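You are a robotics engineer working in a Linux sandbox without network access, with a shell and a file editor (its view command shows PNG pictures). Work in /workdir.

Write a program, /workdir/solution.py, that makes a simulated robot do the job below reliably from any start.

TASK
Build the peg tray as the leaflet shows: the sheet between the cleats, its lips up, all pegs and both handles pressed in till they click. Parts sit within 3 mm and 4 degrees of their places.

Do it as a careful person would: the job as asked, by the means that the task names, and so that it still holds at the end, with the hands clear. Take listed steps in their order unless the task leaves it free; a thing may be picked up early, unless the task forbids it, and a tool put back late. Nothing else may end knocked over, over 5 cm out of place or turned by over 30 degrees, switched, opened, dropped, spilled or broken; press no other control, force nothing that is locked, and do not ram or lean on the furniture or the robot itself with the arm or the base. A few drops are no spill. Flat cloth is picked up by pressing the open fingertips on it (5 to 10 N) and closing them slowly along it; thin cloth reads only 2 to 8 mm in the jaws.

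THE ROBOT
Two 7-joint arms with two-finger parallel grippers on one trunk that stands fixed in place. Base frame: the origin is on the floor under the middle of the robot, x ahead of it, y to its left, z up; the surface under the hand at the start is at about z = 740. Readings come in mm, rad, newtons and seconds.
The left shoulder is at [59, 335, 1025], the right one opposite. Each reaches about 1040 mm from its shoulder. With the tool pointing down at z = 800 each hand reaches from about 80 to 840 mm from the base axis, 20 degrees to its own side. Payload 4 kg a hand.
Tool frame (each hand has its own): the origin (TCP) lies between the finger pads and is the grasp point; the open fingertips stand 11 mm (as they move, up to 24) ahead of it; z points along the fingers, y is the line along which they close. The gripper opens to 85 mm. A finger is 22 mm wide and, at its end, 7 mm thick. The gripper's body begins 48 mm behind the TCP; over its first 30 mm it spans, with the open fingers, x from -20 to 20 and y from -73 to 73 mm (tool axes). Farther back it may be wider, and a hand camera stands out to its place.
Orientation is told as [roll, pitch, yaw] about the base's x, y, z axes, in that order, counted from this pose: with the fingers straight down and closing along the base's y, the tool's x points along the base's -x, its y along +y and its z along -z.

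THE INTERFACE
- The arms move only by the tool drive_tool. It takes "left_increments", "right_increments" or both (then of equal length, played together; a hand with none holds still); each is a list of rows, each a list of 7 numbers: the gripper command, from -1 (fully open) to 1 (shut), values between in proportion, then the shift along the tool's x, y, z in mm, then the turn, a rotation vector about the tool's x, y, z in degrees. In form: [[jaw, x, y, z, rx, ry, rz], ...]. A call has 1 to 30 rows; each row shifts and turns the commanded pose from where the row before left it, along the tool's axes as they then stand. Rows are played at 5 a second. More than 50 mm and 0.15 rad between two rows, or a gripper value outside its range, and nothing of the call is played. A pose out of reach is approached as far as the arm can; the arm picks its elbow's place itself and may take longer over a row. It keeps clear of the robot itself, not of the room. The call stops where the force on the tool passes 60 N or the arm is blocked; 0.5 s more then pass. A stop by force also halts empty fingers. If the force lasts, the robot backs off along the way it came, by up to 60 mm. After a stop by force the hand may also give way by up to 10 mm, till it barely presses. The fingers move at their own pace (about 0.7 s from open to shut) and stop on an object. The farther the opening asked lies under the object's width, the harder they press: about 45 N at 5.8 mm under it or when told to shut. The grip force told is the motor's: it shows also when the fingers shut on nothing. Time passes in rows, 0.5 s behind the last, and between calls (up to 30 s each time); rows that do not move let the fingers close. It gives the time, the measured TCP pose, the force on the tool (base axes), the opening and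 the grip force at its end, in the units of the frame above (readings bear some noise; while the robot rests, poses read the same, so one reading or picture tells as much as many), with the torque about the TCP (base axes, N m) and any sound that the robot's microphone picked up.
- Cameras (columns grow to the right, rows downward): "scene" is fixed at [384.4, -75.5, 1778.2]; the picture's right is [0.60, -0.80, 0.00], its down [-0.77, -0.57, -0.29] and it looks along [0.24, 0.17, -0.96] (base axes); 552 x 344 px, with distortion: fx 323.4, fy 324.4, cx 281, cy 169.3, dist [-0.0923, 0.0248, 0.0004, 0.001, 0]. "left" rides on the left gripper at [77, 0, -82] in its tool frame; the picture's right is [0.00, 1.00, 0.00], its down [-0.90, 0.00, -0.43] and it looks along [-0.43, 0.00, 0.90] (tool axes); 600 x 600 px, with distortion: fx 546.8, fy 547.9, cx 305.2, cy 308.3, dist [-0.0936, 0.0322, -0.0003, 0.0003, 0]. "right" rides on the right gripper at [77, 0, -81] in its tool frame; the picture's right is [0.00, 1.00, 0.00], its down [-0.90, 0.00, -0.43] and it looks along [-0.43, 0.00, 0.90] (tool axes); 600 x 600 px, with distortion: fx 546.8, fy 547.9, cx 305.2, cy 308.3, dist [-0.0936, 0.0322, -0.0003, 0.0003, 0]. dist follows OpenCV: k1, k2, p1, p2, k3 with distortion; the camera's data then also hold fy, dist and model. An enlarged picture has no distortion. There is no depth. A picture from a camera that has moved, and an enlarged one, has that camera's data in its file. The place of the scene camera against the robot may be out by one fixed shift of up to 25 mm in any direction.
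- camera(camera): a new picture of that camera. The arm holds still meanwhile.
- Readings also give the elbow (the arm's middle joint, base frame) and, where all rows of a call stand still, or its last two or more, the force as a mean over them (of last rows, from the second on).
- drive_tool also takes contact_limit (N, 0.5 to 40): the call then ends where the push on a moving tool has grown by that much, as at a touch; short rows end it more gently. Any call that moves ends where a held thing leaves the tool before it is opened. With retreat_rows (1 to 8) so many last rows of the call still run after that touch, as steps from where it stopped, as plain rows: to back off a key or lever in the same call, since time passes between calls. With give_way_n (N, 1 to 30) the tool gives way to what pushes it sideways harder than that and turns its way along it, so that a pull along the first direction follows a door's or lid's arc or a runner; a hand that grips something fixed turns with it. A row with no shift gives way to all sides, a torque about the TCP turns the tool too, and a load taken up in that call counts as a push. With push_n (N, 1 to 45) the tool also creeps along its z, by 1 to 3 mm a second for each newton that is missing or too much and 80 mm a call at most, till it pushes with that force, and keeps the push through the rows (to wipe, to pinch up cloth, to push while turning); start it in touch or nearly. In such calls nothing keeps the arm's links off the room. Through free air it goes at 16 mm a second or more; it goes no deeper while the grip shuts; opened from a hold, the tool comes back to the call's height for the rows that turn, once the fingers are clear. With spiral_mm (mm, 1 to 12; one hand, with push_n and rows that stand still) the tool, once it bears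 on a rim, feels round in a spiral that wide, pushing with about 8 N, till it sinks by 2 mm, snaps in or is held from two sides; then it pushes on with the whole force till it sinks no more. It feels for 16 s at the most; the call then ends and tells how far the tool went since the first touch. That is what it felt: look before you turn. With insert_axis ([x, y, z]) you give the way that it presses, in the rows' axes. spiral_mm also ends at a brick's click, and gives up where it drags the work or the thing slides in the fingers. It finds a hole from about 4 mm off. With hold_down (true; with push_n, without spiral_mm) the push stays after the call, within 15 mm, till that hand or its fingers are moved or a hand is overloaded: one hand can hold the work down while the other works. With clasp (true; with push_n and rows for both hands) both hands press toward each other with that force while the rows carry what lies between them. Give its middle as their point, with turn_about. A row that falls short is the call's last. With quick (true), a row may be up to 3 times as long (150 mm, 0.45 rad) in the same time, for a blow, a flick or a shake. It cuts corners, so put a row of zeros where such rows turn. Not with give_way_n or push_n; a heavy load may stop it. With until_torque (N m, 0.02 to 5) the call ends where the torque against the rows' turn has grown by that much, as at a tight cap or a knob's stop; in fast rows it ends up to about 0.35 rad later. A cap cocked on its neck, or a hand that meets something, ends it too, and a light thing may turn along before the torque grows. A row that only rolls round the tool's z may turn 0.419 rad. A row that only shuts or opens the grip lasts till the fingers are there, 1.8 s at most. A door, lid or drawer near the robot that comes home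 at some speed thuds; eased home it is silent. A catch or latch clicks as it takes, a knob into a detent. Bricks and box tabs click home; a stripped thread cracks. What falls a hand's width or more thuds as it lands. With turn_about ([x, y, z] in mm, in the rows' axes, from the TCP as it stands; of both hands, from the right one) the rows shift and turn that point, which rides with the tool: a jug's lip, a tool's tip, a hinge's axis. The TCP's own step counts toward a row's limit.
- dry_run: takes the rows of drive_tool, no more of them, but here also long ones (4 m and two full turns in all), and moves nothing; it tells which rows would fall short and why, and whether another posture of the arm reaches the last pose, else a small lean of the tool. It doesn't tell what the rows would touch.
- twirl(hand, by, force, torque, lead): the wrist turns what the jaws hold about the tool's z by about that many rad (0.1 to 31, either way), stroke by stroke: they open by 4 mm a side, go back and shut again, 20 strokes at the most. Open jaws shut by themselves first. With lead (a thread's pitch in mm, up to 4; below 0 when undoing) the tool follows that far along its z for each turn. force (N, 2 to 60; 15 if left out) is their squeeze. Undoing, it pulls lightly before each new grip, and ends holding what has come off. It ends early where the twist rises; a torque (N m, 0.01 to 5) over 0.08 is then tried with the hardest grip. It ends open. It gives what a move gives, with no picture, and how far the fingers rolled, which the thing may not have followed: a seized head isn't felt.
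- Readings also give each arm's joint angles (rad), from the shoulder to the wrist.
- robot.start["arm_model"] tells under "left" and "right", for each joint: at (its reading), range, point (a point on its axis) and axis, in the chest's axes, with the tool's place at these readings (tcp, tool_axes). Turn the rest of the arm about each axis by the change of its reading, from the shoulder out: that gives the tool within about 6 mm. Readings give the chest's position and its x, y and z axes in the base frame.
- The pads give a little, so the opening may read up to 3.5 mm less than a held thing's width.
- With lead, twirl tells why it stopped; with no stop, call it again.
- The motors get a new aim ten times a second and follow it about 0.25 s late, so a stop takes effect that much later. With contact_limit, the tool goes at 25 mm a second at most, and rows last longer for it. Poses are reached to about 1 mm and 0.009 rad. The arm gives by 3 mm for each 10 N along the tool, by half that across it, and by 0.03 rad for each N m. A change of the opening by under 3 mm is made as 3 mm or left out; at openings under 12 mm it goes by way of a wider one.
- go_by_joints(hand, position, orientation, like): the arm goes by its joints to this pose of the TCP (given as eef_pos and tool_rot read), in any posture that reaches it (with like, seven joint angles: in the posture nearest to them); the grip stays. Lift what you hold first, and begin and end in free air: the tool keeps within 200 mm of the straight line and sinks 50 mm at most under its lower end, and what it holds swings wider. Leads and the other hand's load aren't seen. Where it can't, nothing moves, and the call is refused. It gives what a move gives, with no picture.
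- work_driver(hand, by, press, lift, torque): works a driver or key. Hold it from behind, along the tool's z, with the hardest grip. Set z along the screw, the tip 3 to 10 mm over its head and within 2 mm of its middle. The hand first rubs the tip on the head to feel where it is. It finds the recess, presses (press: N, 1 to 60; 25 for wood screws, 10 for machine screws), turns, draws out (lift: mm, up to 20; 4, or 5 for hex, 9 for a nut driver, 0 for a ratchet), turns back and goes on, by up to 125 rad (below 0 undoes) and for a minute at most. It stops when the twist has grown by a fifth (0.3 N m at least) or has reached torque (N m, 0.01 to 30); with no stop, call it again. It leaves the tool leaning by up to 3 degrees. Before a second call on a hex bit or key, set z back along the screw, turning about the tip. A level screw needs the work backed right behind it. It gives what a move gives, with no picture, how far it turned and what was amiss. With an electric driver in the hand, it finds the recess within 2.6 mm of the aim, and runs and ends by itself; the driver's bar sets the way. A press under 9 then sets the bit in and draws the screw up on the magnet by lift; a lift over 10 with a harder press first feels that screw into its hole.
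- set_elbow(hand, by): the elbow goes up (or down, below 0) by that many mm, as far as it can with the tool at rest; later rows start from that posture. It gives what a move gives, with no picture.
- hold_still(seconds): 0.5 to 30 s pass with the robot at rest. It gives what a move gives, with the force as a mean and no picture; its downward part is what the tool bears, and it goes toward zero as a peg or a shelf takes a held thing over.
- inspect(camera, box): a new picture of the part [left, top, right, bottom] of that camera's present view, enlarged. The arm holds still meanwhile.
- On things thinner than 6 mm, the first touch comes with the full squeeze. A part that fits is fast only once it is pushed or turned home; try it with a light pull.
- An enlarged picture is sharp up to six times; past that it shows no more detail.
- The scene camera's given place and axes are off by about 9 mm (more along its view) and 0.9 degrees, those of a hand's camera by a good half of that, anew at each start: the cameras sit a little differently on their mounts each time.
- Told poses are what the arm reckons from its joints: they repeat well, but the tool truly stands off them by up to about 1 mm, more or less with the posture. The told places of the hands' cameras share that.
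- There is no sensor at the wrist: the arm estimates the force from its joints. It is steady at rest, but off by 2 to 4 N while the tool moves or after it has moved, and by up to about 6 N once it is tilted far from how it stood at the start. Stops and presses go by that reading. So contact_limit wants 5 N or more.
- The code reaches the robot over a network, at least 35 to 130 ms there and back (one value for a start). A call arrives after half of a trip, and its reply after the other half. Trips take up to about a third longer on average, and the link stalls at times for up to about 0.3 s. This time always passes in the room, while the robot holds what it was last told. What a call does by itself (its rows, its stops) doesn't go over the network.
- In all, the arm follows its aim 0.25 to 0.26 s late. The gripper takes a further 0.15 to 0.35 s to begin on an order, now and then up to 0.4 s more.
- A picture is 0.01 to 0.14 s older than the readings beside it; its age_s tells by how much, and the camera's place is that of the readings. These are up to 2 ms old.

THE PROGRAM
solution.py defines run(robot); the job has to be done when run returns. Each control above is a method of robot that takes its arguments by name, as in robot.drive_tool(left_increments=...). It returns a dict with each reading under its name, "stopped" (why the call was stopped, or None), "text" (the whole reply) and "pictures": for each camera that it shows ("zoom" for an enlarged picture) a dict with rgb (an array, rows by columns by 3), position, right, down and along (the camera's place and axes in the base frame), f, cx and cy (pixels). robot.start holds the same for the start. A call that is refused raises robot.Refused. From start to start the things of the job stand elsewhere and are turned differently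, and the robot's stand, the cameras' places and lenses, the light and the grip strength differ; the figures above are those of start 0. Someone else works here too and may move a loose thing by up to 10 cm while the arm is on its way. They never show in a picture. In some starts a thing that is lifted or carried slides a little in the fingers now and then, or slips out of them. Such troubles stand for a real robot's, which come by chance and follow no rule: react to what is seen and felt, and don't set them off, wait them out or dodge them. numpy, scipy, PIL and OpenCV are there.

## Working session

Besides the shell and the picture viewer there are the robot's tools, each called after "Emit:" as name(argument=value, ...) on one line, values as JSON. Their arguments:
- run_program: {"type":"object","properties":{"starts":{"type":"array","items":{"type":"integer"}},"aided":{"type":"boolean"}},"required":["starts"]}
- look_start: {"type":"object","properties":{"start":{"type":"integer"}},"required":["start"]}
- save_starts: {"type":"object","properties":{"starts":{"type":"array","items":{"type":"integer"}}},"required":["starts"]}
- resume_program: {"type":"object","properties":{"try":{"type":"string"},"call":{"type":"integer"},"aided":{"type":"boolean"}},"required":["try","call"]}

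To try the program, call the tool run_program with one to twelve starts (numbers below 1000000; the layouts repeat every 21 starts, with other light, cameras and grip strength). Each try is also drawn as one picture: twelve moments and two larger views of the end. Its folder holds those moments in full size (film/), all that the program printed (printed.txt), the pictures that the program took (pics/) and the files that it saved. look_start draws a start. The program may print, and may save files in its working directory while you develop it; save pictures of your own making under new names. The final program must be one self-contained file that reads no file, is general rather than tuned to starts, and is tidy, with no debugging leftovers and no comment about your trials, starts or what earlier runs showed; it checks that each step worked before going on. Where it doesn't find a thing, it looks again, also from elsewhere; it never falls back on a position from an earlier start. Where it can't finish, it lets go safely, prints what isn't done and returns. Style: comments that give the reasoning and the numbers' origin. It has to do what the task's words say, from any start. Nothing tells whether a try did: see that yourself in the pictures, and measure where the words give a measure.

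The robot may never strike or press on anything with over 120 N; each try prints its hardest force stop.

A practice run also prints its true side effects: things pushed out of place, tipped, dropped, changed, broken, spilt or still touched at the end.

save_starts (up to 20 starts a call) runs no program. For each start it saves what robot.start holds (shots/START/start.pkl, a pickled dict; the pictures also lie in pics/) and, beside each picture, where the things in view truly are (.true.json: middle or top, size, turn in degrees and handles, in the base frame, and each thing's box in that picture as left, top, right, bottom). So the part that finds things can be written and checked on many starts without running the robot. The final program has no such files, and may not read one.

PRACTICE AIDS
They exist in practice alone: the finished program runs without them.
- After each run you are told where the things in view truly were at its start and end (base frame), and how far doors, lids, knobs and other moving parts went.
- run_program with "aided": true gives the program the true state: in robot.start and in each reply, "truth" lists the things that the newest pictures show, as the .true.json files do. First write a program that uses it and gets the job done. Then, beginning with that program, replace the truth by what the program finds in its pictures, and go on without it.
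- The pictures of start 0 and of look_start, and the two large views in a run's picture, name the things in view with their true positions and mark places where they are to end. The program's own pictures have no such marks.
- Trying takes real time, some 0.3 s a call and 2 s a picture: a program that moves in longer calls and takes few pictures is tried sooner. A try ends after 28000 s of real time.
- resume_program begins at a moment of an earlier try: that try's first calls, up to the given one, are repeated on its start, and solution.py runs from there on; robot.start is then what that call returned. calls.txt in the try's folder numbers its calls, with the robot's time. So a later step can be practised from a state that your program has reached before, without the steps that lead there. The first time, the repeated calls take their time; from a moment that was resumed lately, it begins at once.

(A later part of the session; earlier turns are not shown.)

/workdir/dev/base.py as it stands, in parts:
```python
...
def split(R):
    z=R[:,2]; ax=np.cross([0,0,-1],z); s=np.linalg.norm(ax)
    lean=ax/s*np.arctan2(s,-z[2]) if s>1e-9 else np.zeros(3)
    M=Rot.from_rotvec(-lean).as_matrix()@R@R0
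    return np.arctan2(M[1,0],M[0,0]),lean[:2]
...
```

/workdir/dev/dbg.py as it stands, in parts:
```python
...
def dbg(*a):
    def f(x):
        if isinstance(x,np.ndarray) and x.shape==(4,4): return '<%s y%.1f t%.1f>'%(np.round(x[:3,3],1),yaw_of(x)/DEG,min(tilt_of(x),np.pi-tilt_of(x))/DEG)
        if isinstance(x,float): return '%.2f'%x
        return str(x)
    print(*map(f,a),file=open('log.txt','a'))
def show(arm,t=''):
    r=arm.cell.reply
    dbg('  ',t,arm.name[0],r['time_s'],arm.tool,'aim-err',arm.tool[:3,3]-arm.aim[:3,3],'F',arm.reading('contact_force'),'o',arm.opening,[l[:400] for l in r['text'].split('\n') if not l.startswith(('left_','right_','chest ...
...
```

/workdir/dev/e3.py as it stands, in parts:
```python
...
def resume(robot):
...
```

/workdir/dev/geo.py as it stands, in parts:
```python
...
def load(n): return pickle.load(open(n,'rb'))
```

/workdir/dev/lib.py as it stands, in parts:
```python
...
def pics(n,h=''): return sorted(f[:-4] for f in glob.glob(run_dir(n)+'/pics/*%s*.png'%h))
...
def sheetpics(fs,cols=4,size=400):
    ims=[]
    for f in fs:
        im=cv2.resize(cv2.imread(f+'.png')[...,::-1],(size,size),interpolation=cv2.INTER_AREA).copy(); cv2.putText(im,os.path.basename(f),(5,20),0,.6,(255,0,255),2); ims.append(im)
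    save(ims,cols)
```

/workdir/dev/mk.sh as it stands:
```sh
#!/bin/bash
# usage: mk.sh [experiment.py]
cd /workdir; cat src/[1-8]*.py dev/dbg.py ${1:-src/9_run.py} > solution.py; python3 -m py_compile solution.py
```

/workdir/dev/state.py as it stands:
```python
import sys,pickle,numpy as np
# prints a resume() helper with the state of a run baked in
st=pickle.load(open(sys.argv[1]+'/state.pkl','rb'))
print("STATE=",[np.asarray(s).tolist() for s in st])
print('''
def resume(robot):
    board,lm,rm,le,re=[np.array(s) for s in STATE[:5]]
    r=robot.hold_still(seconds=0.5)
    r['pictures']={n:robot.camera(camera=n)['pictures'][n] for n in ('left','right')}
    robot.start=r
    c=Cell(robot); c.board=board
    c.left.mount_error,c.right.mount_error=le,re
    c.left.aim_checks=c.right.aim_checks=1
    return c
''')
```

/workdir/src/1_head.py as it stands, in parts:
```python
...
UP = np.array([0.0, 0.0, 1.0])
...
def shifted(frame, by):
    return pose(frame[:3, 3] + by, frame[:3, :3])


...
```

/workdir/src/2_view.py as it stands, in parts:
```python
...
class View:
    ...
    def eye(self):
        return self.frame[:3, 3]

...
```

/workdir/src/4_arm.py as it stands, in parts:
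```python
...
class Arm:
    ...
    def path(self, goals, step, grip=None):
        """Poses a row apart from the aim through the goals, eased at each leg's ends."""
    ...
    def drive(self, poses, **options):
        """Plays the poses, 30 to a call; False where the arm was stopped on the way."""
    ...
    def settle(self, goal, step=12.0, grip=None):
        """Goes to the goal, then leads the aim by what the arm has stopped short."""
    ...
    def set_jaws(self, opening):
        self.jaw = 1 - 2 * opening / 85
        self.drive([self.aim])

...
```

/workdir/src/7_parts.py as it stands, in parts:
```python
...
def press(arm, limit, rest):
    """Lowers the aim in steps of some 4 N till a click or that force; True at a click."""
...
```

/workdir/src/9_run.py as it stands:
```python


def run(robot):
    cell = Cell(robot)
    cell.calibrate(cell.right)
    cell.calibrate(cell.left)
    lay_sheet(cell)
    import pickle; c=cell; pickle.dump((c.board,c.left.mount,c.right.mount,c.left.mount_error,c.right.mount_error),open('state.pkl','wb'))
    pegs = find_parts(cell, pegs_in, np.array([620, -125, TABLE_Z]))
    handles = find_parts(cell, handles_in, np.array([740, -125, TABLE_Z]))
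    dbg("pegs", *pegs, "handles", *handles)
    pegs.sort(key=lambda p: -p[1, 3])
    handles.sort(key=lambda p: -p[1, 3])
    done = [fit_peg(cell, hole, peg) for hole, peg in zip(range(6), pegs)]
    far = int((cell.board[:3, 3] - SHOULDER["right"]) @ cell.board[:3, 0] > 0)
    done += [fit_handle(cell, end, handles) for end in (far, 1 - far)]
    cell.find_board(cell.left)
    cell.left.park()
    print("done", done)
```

```bash
cd /workdir; cat runs/018_start0/log.txt | cut -c1-600; ls runs/018_start0/pics | tail -20; python3 - <<'E'
exec(open('dev/lib.py').read())
sheetpics(pics(18,'zoom'),4,480)
E
```

```text
    r 545.00 <[636.3  39.2 811. ] y-20.4 t8.0> aim-err [ 0.  -0.1  0. ] F [-0.3, 0.7, 0.9] o 9.50 
  truth  [('tray board', [691.0, 184.0, 750.0], -110.0, 0, [740.0, 760.0]), ('carrying handle', [637.0, 37.0, 777.0], -110.0, 3, [745.0, 808.0]), ('carrying handle', [740.0, -135.0, 775.0], -90.0, 0, [745.0, 805.0])]
0.5/-1,0,4 0.3/-2,-1,8 0.2/-3,-2,12 -0.3/-5,-1,15*
  truth  [('tray board', [691.0, 184.0, 750.0], -110.0, 0, [740.0, 760.0]), ('carrying handle', [638.0, 38.0, 776.0], -110.0, 5, [745.0, 807.0]), ('carrying handle', [740.0, -135.0, 775.0], -90.0, 0, [745.0, 805.0])]
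    r 553.40 <[638.   40.5 809. ] y-20.2 t8.0> aim-err [ 0.6  0.  -1.1] F [0.5, 0.7, 0.3] o 25.80 ['heard: pop']
  truth  [('tray board', [691.0, 184.0, 750.0], -110.0, 0, [740.0, 760.0]), ('carrying handle', [637.0, 36.0, 775.0], -110.0, 0, [745.0, 805.0]), ('carrying handle', [740.0, -135.0, 775.0], -90.0, 0, [745.0, 805.0])]
    r 555.20 <[637.9  40.  809.3] y-20.2 t8.2> aim-err [ 0.5 -0.5 -0.8] F [-0.2, -1.1, 0.3] o 9.50 ['heard: pop']
  truth  [('tray board', [691.0, 185.0, 750.0], -110.0, 0, [740.0, 760.0]), ('carrying handle', [638.0, 39.0, 775.0], -110.0, 3, [745.0, 806.0]), ('carrying handle', [740.0, -135.0, 775.0], -90.0, 0, [745.0, 805.0])]
-1.1/-1,-3,5*
  truth  [('tray board', [691.0, 185.0, 750.0], -110.0, 0, [740.0, 760.0]), ('carrying handle', [638.0, 38.0, 775.0], -110.0, 2, [745.0, 805.0]), ('carrying handle', [740.0, -135.0, 775.0], -90.0, 0, [745.0, 805.0])]
    r 559.00 <[638.2  39.6 808.3] y-20.1 t8.1> aim-err [ 0.4 -0.1 -1. ] F [-0.3, 0.1, 1.0] o 25.80 
  truth  [('tray board', [691.0, 185.0, 750.0], -110.0, 0, [740.0, 760.0]), ('carrying handle', [638.0, 37.0, 775.0], -110.0, 0, [745.0, 805.0]), ('carrying handle', [740.0, -135.0, 775.0], -90.0, 0, [745.0, 805.0])]
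418_zoom.json
418_zoom.png
419_right.json
419_right.png
422_left.json
422_left.png
423_zoom.json
423_zoom.png
424_right.json
424_right.png
426_right.json
426_right.png
428_left.json
428_left.png
429_zoom.json
429_zoom.png
430_right.json
430_right.png
433_right.json
433_right.png
```

View /tmp/a.png

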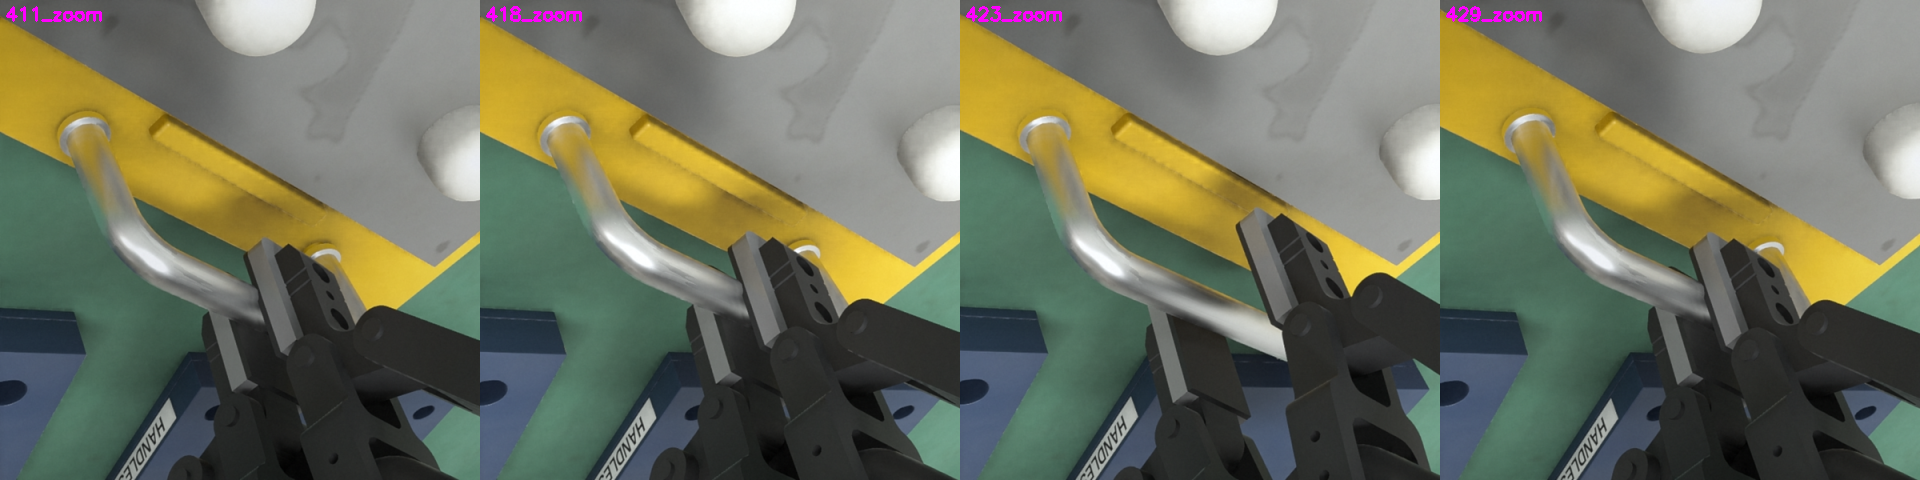

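```bash
cd /workdir; cat >> dev/dbg.py <<'E'

class Spy:
    def __init__(s,r): s.__dict__['r']=r; s.__dict__['n']=0
    def __setattr__(s,k,v): setattr(s.r,k,v)
    def __getattr__(s,k):
        f=getattr(s.r,k)
        if not callable(f) or isinstance(f,type): return f
        def g(**a):
            r=f(**a); s.__dict__['n']+=1
            for l in r['text'].split('\n'):
                if 'heard' in l or 'left the' in l or 'leaves' in l or 'slip' in l: dbg('      [%d %s %s]'%(s.n,k,r.get('time_s')),l[:300])
            return r
        return g
E
python3 dev/state.py runs/015_start0 > dev/e3.py; cat >> dev/e3.py <<'E'
def tr(c,t=''):
    T=c.robot.camera(camera='right').get('truth',[])
    dbg('  truth',t,[(x['name'],x['centre'],x['yaw'],x['tilt'],x.get('foot_top_z')) for x in T if 'handle' in x['name'] and x['centre'][1]>0])
def run(robot):
    robot=Spy(robot)
    c=resume(robot); a=c.right; o=c.left
    show(a); tr(c)
    a.jaw=1; a.log,a.G,a.Z=[],np.eye(4),811-0.6
    press(a,22,0); dbg(*a.log);  tr(c,'pressed')
    a.drive(a.path([a.tool],5)); tr(c,'relaxed'); a.set_jaws(26); show(a); tr(c,'opened')
    robot.hold_still(seconds=1); tr(c,'waited')
    a.set_jaws(0); show(a); a.log=[]; tr(c,'regripped')
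    a.set_jaws(26); show(a); tr(c,'opened')
    robot.hold_still(seconds=1); tr(c,'waited')
    a.settle(shifted(a.tool,[-1,-2.8,0]))
    a.set_jaws(0); show(a); a.log=[]; tr(c,'regripped')
    press(a,20,0); dbg(*a.log); tr(c)
    a.drive(a.path([a.tool],5)); show(a)
    for k in range(8):
        a.drive([shifted(a.aim,2*UP)]*3); show(a,'pull')
    tr(c)
    a.log=[];press(a,24,0); dbg(*a.log); tr(c)
    a.drive(a.path([a.tool],5)); a.set_jaws(26); show(a); tr(c)
E
dev/mk.sh dev/e3.py
```

```text
(no output)
```

Emit:
resume_program(try="015_start0", call=361, aided=true)

```text
start 0: the program ran to its end; ended at 596 s after 58 calls; force stops 0; side effects: none; picture: runs/019_start0/film.png
truly, at the start (base frame, mm): tray board middle [682.0, 187.0, 750.0], turned -110.0 degrees; facing sheet middle [685.0, 534.0, 749.0], turned 174.0 degrees; locating peg middle [555.0, -52.0, 761.0], turned -90.0 degrees; locating peg middle [555.0, -100.0, 761.0], turned -90.0 degrees; locating peg middle [555.0, -148.0, 761.0], turned -90.0 degrees; locating peg middle [605.0, -52.0, 761.0], turned -90.0 degrees; locating peg middle [605.0, -100.0, 761.0], turned -90.0 degrees; locating peg middle [605.0, -148.0, 761.0], turned -90.0 degrees; carrying handle middle [740.0, -65.0, 775.0], turned -90.0 degrees; carrying handle middle [740.0, -135.0, 775.0], turned -90.0 degrees
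truly, at the end (base frame, mm): tray board middle [692.0, 185.0, 750.0], turned -110.0 degrees; facing sheet middle [693.0, 185.0, 765.0], turned 70.0 degrees; locating peg middle [704.0, 74.0, 762.0], turned -75.0 degrees; locating peg middle [646.0, 201.0, 762.0], turned -62.0 degrees; locating peg middle [680.0, 296.0, 761.0], turned -49.0 degrees; locating peg middle [612.0, 107.0, 762.0], turned -77.0 degrees; locating peg middle [738.0, 168.0, 762.0], turned -66.0 degrees; locating peg middle [772.0, 262.0, 762.0], turned -54.0 degrees; carrying handle middle [639.0, 37.0, 775.0], turned -110.0 degrees; carrying handle middle [740.0, -135.0, 775.0], turned -90.0 degrees; leaflet middle [1016.0, 180.0, 873.0], turned -97.0 degrees
```

```bash
cd /workdir; cat runs/019_start0/log.txt | cut -c1-300
```

```text
    r 541.30 <[636.3  39.3 811. ] y-20.4 t8.0> aim-err [0. 0. 0.] F [-0.2, 0.4, 0.8] o 9.50 
  truth  [('carrying handle', [637.0, 37.0, 777.0], -110.0, 3, [745.0, 808.0])]
0.5/-1,-0,4 0.3/-2,-1,8 0.2/-3,-1,11 -0.4/-3,-2,14 -0.8/-4,-2,18 -0.9/-6,-3,21 -0.9/-8,-4,26
  truth pressed [('carrying handle', [638.0, 38.0, 776.0], -110.0, 6, [745.0, 806.0])]
  truth relaxed [('carrying handle', [638.0, 38.0, 776.0], -110.0, 6, [746.0, 807.0])]
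    r 553.40 <[638.7  41.2 808.2] y-20.2 t8.5> aim-err [ 0.7 -0.1 -1.3] F [-0.2, 0.9, 0.4] o 25.80 
  truth opened [('carrying handle', [637.0, 36.0, 776.0], -110.0, 0, [746.0, 806.0])]
  truth waited [('carrying handle', [637.0, 36.0, 776.0], -110.0, 0, [746.0, 806.0])]
    r 556.60 <[638.6  40.8 808.5] y-20.2 t8.5> aim-err [ 0.6 -0.5 -1. ] F [-0.8, 0.2, 0.2] o 9.50 
  truth regripped [('carrying handle', [638.0, 38.0, 777.0], -110.0, 6, [746.0, 807.0])]
    r 557.90 <[638.7  41.2 808.6] y-20.2 t8.5> aim-err [ 0.7 -0.1 -0.9] F [0.0, 0.5, 0.5] o 25.80 
  truth opened [('carrying handle', [637.0, 36.0, 776.0], -110.0, 0, [746.0, 806.0])]
  truth waited [('carrying handle', [637.0, 36.0, 776.0], -110.0, 0, [746.0, 806.0])]
    r 565.10 <[637.3  38.8 808.8] y-20.2 t8.7> aim-err [ 0.25  0.15 -0.05] F [0.1, -0.2, 0.3] o 9.50 
  truth regripped [('carrying handle', [638.0, 37.0, 777.0], -110.0, 3, [746.0, 807.0])]
      [34 drive_tool 570.0] heard: snap
-1.9/-1,-1,4 -2.0/-2,-2,8 -2.3/-2,-2,12 -3.3/-5,-2,15*
  truth  [('carrying handle', [638.0, 38.0, 775.0], -110.0, 4, [745.0, 806.0])]
    r 571.50 <[637.3  39.2 807.1] y-20.2 t9.0> aim-err [-0.1 -0.4  0. ] F [-1.3, -0.7, 2.6] o 9.50 
   pull r 573.50 <[637.3  39.  807.3] y-20.2 t8.9> aim-err [-0.1 -0.6 -1.8] F [-0.1, 0.5, -1.8] o 9.50 
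   pull r 574.70 <[637.6  39.  809.5] y-20.1 t8.9> aim-err [ 0.2 -0.6 -1.6] F [-0.2, -0.3, -5.1] o 9.50 
   pull r 575.90 <[638.1  39.5 811.9] y-20.1 t8.9> aim-err [ 0.7 -0.1 -1.2] F [-1.0, -2.0, -6.6] o 9.50 
      [40 drive_tool 577.8] heard: pop
   pull r 577.80 <[637.5  39.6 816.1] y-20.2 t9.1> aim-err [0.1 0.  1. ] F [1.4, 2.1, 1.9] o 9.50 ['heard: pop']
   pull r 579.00 <[637.3  39.4 816.2] y-20.2 t9.1> aim-err [-0.1 -0.2 -0.9] F [1.7, 2.1, 1.2] o 9.50 
   pull r 580.20 <[637.4  39.  818.6] y-20.2 t8.9> aim-err [ 0.  -0.6 -0.5] F [-1.3, 0.5, -0.7] o 9.50 
   pull r 581.50 <[637.4  39.3 820.7] y-20.2 t8.9> aim-err [ 0.  -0.3 -0.4] F [-0.1, 0.0, -0.5] o 9.50 
   pull r 582.70 <[637.5  39.2 822.5] y-20.2 t8.9> aim-err [ 0.1 -0.4 -0.6] F [-1.1, 0.8, -0.9] o 9.50 
  truth  [('carrying handle', [638.0, 38.0, 790.0], -110.0, 3, [760.0, 821.0])]
      [54 drive_tool 593.6] heard: snap
9.1/-1,-0,-0 6.0/0,0,-0 3.1/1,2,0 0.6/-1,2,1 -2.0/1,0,3 -2.1/-1,-0,7 -2.2/-1,-1,10 -2.7/-2,-1,14 -3.4/-4,-3,17*
  truth  [('carrying handle', [639.0, 38.0, 775.0], -110.0, 2, [745.0, 806.0])]
    r 596.30 <[637.5  38.5 806.3] y-20.2 t9.4> aim-err [-0.4 -0.7 -0.7] F [-0.1, -0.1, 1.6] o 25.80 
  truth  [('carrying handle', [639.0, 37.0, 775.0], -110.0, 0, [745.0, 805.0])]
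```

```bash
cd /workdir; ls shots/0 shots/0/pics; python3 -c "
import json;d=json.load(open('shots/0/pics/000_scene.true.json'));print(type(d));
for t in (d if isinstance(d,list) else d['things']): print(t)" | cut -c1-420; nproc; cat runs/015_start2/log.txt | cut -c1-330 | head -70
```

```text
shots/0:
pics
start.pkl

shots/0/pics:
000_left.json
000_left.png
000_left.true.json
000_right.json
000_right.png
000_right.true.json
000_scene.json
000_scene.png
000_scene.true.json
<class 'dict'>
{'name': 'tray board', 'centre': [682.0, 187.0, 750.0], 'size': [336.0, 210.0, 20.0], 'yaw': -110.0, 'tilt': 0, 'foot_top_z': [740.0, 760.0], 'box': [219, 99, 317, 209]}
{'name': 'facing sheet', 'centre': [685.0, 534.0, 749.0], 'size': [280.0, 190.0, 18.0], 'yaw': 174.0, 'tilt': 0, 'foot_top_z': [740.0, 758.0], 'box': [155, 59, 235, 141]}
{'name': 'locating peg', 'centre': [555.0, -52.0, 761.0], 'size': [26.0, 26.0, 33.0], 'yaw': -90.0, 'tilt': 0, 'foot_top_z': [745.0, 778.0], 'box': [295, 219, 303, 228]}
{'name': 'locating peg', 'centre': [555.0, -100.0, 761.0], 'size': [26.0, 26.0, 33.0], 'yaw': -90.0, 'tilt': 0, 'foot_top_z': [745.0, 778.0], 'box': [308, 228, 316, 237]}
{'name': 'locating peg', 'centre': [555.0, -148.0, 761.0], 'size': [26.0, 26.0, 33.0], 'yaw': -90.0, 'tilt': 0, 'foot_top_z': [745.0, 778.0], 'box': [320, 237, 329, 246]}
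{'name': 'locating peg', 'centre': [605.0, -52.0, 761.0], 'size': [26.0, 26.0, 33.0], 'yaw': -90.0, 'tilt': 0, 'foot_top_z': [745.0, 778.0], 'box': [304, 207, 312, 215]}
{'name': 'locating peg', 'centre': [605.0, -100.0, 761.0], 'size': [26.0, 26.0, 33.0], 'yaw': -90.0, 'tilt': 0, 'foot_top_z': [745.0, 778.0], 'box': [316, 215, 325, 224]}
{'name': 'locating peg', 'centre': [605.0, -148.0, 761.0], 'size': [26.0, 26.0, 33.0], 'yaw': -90.0, 'tilt': 0, 'foot_top_z': [745.0, 778.0], 'box': [329, 224, 338, 233]}
{'name': 'carrying handle', 'centre': [740.0, -65.0, 775.0], 'size': [13.0, 113.0, 60.0], 'yaw': -90.0, 'tilt': 0, 'foot_top_z': [745.0, 805.0], 'box': [324, 164, 346, 194]}
{'name': 'carrying handle', 'centre': [740.0, -135.0, 775.0], 'size': [13.0, 113.0, 60.0], 'yaw': -90.0, 'tilt': 0, 'foot_top_z': [745.0, 805.0], 'box': [342, 176, 365, 207]}
2
calibrated right [0.95 2.06 4.93] [0.1  0.65 0.23] slip 0.58 rms 0.06 [10, 9, 8, 10, 4] <[704.7 180.2 756. ] y1.4 t0.0>
calibrated left [ 0.03 -1.   10.97] [ 0.37 -0.51 -0.49] slip 0.53 rms 0.06 [10, 9, 9, 6, 2] <[705.1 180.5 756. ] y1.1 t0.0>
sheet <[738.2 418.8 740. ] y0.6 t0.0> plan left <[ 0.  94.  26.5] y-0.0 t0.0> 0
board <[704.8 180.5 755.7] y1.3 t0.1> <[705.1 180.5 756. ] y1.1 t0.0>
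holes [3]
droop 0.76 34.40
   carried l 97.70 <[701.9 274.6 828.9] y1.5 t0.6> aim-err [ 0.02 -0.02  1.1 ] F [-0.8, 1.4, -3.9] o 2.00 
sheet in board <[-1.1 -0.6 44.3] y0.2 t1.0> slid <[-0.9 -0.5 -1.8] y0.3 t1.0>
sheet in board <[ 0.7  0.2 11.7] y0.2 t0.2> slid <[ 0.2 -0.2 -0.1] y0.1 t0.1>
sheet in board <[ 0.2 -0.5  6.1] y0.2 t0.3> slid <[ 0.1  0.1 -0.2] y-0.0 t0.1>
sheet in board <[-0.3  0.5  7.7] y-0.3 t0.3> slid <[-0.   0.2  0.1] y-0.1 t0.1>
sheet in board <[ 0.5 -0.3  7.4] y0.2 t0.3> slid <[-0.1 -0.2 -0. ] y0.0 t0.1>
sheet in board <[-0.1  0.1  7.4] y0.2 t0.4> slid <[-0.1 -0.2  0.2] y-0.0 t0.1>
down True <[-0.1 -0.1  1.2] y-0.3 t0.1>
laid <[0.  0.1 0.4] y-0.3 t0.0>
handle fits <[ 739.4 -185.5  756. ] y0.2 t0.0> 0.54 <[ 739.2 -115.7  756. ] y0.5 t0.0> 0.40 <[916.9  29.3 756. ] y16.7 t0.0> 0.33 <[693.4  36.2 756. ] y1.3 t0.0> 0.30 <[541.4 -35.  756. ] y175.7 t0.0> 0.02
pegs <[ 604.4 -198.   758. ] y0.8 t0.0> <[ 604.4 -150.1  758. ] y0.4 t0.0> <[ 554.5 -198.   758. ] y1.9 t0.0> <[ 554.5 -150.2  758. ] y1.1 t0.0> <[ 604.4 -102.3  758. ] y-0.4 t0.0> <[ 554.4 -102.3  758. ] y-0.2 t0.0> handles <[ 739.4 -185.5  756. ] y0.2 t0.0>
PEG 0 left <[-10.1   0.   28.7] y-0.0 t25.5> board <[705.2 180.2 756. ] y1.1 t0.0> askew [-0.05  0.67  0.  ]
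peg <[ 604.8 -102.5  758. ] y-38.7 t0.0> 1.00 held <[-0.2 -0.  -0. ] y0.0 t0.0> 0.88
   true-believed [-0.41 -0.93 -0.1 ] tilt 0 yaw -90.00 -38.72
hole [-0.34  0.3   0.  ] held <[ 0.1 -0.  -0. ] y-0.0 t0.0> 0.83
   true-believed [-0.21 -0.01  0.03] tilt 1 yaw -72.00 -20.85
pressed True 12.5/-1,1,-0 10.5/1,1,2 8.9/-0,2,4 6.2/-1,1,5 5.4/-2,2,10 4.2/-3,2,13 0.0/-3,2,11* 0.1/-3,2,14 -0.0/-6,3,19 at <[ 0.6 -0.3 -0. ] y-0.2 t0.5>
PEG 1 left <[-10.1   0.   28.7] y-0.0 t25.5> board <[705.  180.2 756. ] y1.2 t0.0> askew [0.16 0.35 0.  ]
peg <[ 554.8 -102.4  758. ] y-41.4 t0.0> 1.00 held <[-0.3  0.3 -0. ] y-0.0 t0.0> 0.93
   true-believed [-0.33  0.16 -0.5 ] tilt 0 yaw -90.00 -41.44
hole [-0.3  -0.02  0.  ] held <[ 0.  -0.1 -0. ] y-0.0 t0.0> 0.73
   true-believed [ 0.09 -0.45 -0.12] tilt 0 yaw -59.00 -10.77
pressed True 12.5/-2,1,-1 10.1/-2,1,2 9.0/-2,2,4 6.1/-2,2,5 5.6/-4,2,9 4.4/-6,2,13 -0.0/-4,3,10* -0.1/-6,3,15 -0.2/-9,4,20 at <[ 0.5  0.3 -0.2] y0.4 t0.6>
PEG 2 left <[-10.1   0.   28.7] y-0.0 t25.5> board <[705.2 180.1 756. ] y1.2 t0.0> askew [-0.16 -0.13  0.  ]
peg <[ 604.8 -150.4  758. ] y-41.6 t0.0> 1.00 held <[ 0.1 -0.1 -0. ] y-0.0 t0.0> 0.93
   true-believed [-0.48 -0.62 -0.5 ] tilt 1 yaw -90.00 -41.65
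hole [ 0.12 -0.02  0.  ] held <[ 0.1 -0.  -0. ] y0.0 t0.0> 0.80
   true-believed [ 0.17 -0.33  0.13] tilt 1 yaw -65.00 -17.41
pressed True 12.3/-1,2,-0 10.2/-1,2,1 9.3/-2,2,4 6.4/-2,2,4 5.7/-4,2,7 4.9/-6,3,10 4.2/-7,3,13 0.2/-5,3,11* 0.3/-7,4,15 0.2/-6,3,17 at <[2.3 0.1 0.2] y0.0 t0.8>
PEG 3 left <[-10.1   0.   28.7] y-0.0 t25.5> board <[707.3 179.2 756. ] y1.3 t0.0> askew [0.19 0.17 0.  ]
peg <[ 554.9 -150.4  758. ] y-44.4 t0.0> 1.00 held <[-0.2  0.6 -0. ] y-0.0 t0.0> 0.93
   true-believed [-0.58  0.31 -0.4 ] tilt 0 yaw -90.00 -44.40
hole [-0.4  -0.06  0.  ] held <[ 0.1 -0.  -0. ] y-0.0 t0.0> 0.83
   true-believed [ 0.13 -0.8   0.23] tilt 0 yaw -55.00 -9.44
pressed True 13.4/-2,0,-1 10.8/-2,1,0 9.7/-2,1,2 6.5/-2,1,4 5.9/-4,1,6 5.1/-6,2,10 4.2/-7,2,13 0.0/-6,3,11* 0.0/-8,3,16 -0.0/-9,4,19 at <[ 0.9  0.9 -0. ] y-0.2 t0.4>
PEG 4 left <[-10.1   0.   28.7] y-0.0 t25.5> board <[708. 179. 756.] y1.3 t0.0> askew [-0.37  0.12  0.  ]
peg <[ 604.8 -198.4  758. ] y-44.3 t0.0> 1.00 held <[ 0.   0.1 -0. ] y0.0 t0.0> 0.95
   true-believed [-0.07 -0.26 -0.3 ] tilt 0 yaw -90.00 -44.39
hole [0.   0.14 0.  ] held <[ 0.1  0.  -0. ] y0.0 t0.0> 0.83
   true-believed [ 0.1  -0.5   0.18] tilt 0 yaw -61.00 -15.22
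pressed True 12.5/-1,0,-0 10.5/-1,1,2 9.2/-2,1,4 6.2/-3,1,4 5.8/-4,1,7 5.2/-6,2,9 4.7/-7,2,12 3.8/-9,2,15 0.0/-6,3,13* 0.0/-8,4,16 0.1/-9,4,19 at <[1.  0.1 0.1] y-0.1 t0.9>
PEG 5 left <[-10.1   0.   28.7] y-0.0 t25.5> board <[708.3 178.  756. ] y1.1 t0.0> askew [-0.12 -0.32  0.  ]
peg <[ 554.8 -198.4  758. ] y-47.1 t0.0> 1.00 held <[ 0.1  0.2 -0. ] y0.0 t0.0> 0.95
   true-believed [0.25 0.09 0.05] tilt 0 yaw -90.00 -47.07
hole [0.12 0.67 0.  ] held <[ 0.1  0.  -0. ] y-0.0 t0.0> 0.90
   true-believed [-0.32 -0.01 -0.84] tilt 0 yaw -51.00 -8.11
pressed True 12.7/-1,-0,-1 10.5/-2,0,1 9.8/-3,0,3 8.4/-4,1,5 5.9/-4,1,6 5.4/-6,1,8 4.5/-7,1,12 0.5/-6,1,10* 0.3/-9,1,14 0.3/-10,1,17 at <[1.8 0.5 0.3] y0.0 t0.9>
HANDLE 1 left <[-2.6  4.8 52.4] y7.6 t33.2> <[ 739.4 -185.5  756. ] y0.2 t0.0> <[866.4 181.2 756. ] y91.1 t0.0>
handle <[ 739.7 -185.5  756. ] y-0.1 t0.0> 0.82 socket <[ 740.3 -185.8  756.1] y-0.2 t0.0>
   true-believed [-0.72  0.31  0.21] tilt 0 yaw -90.00 -0.23
seat <[866.4 181.2 756. ] y91.1 t0.0> found <[866.6 181.6 756.1] y91.1 t0.0>
   true-believed [-0.51  0.38  0.01] tilt 0 yaw 1.00 90.87
pressed True 11.0/-0,1,-2 8.1/0,2,-3 5.5/-1,2,-1 1.9/-0,1,-2 1.4/-2,1,2 1.4/-2,1,4 1.5/-3,1,7 1.0/-4,1,9 1.1/-3,2,12 0.1/-4,3,12* 0.1/-6,3,17 0.1/-7,3,19 at <[ 0.2 -3.5  0.1] y-0.2 t1.2>
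```

```bash
cd /workdir; python3 - <<'E'
exec(open('dev/lib.py').read())
a=pics((15,2),'left'); b=pics((15,0),'right')
print([os.path.basename(x) for x in a[-8:]],[os.path.basename(x) for x in b[-6:]])
sheetpics(a[-5:-2]+b[-4:-1],3,560)
E
```

```text
['302_left', '308_left', '326_left', '328_left', '340_left', '343_left', '350_left', '370_left'] ['073_right', '376_right', '388_right', '391_right', '397_right', '433_right']
```

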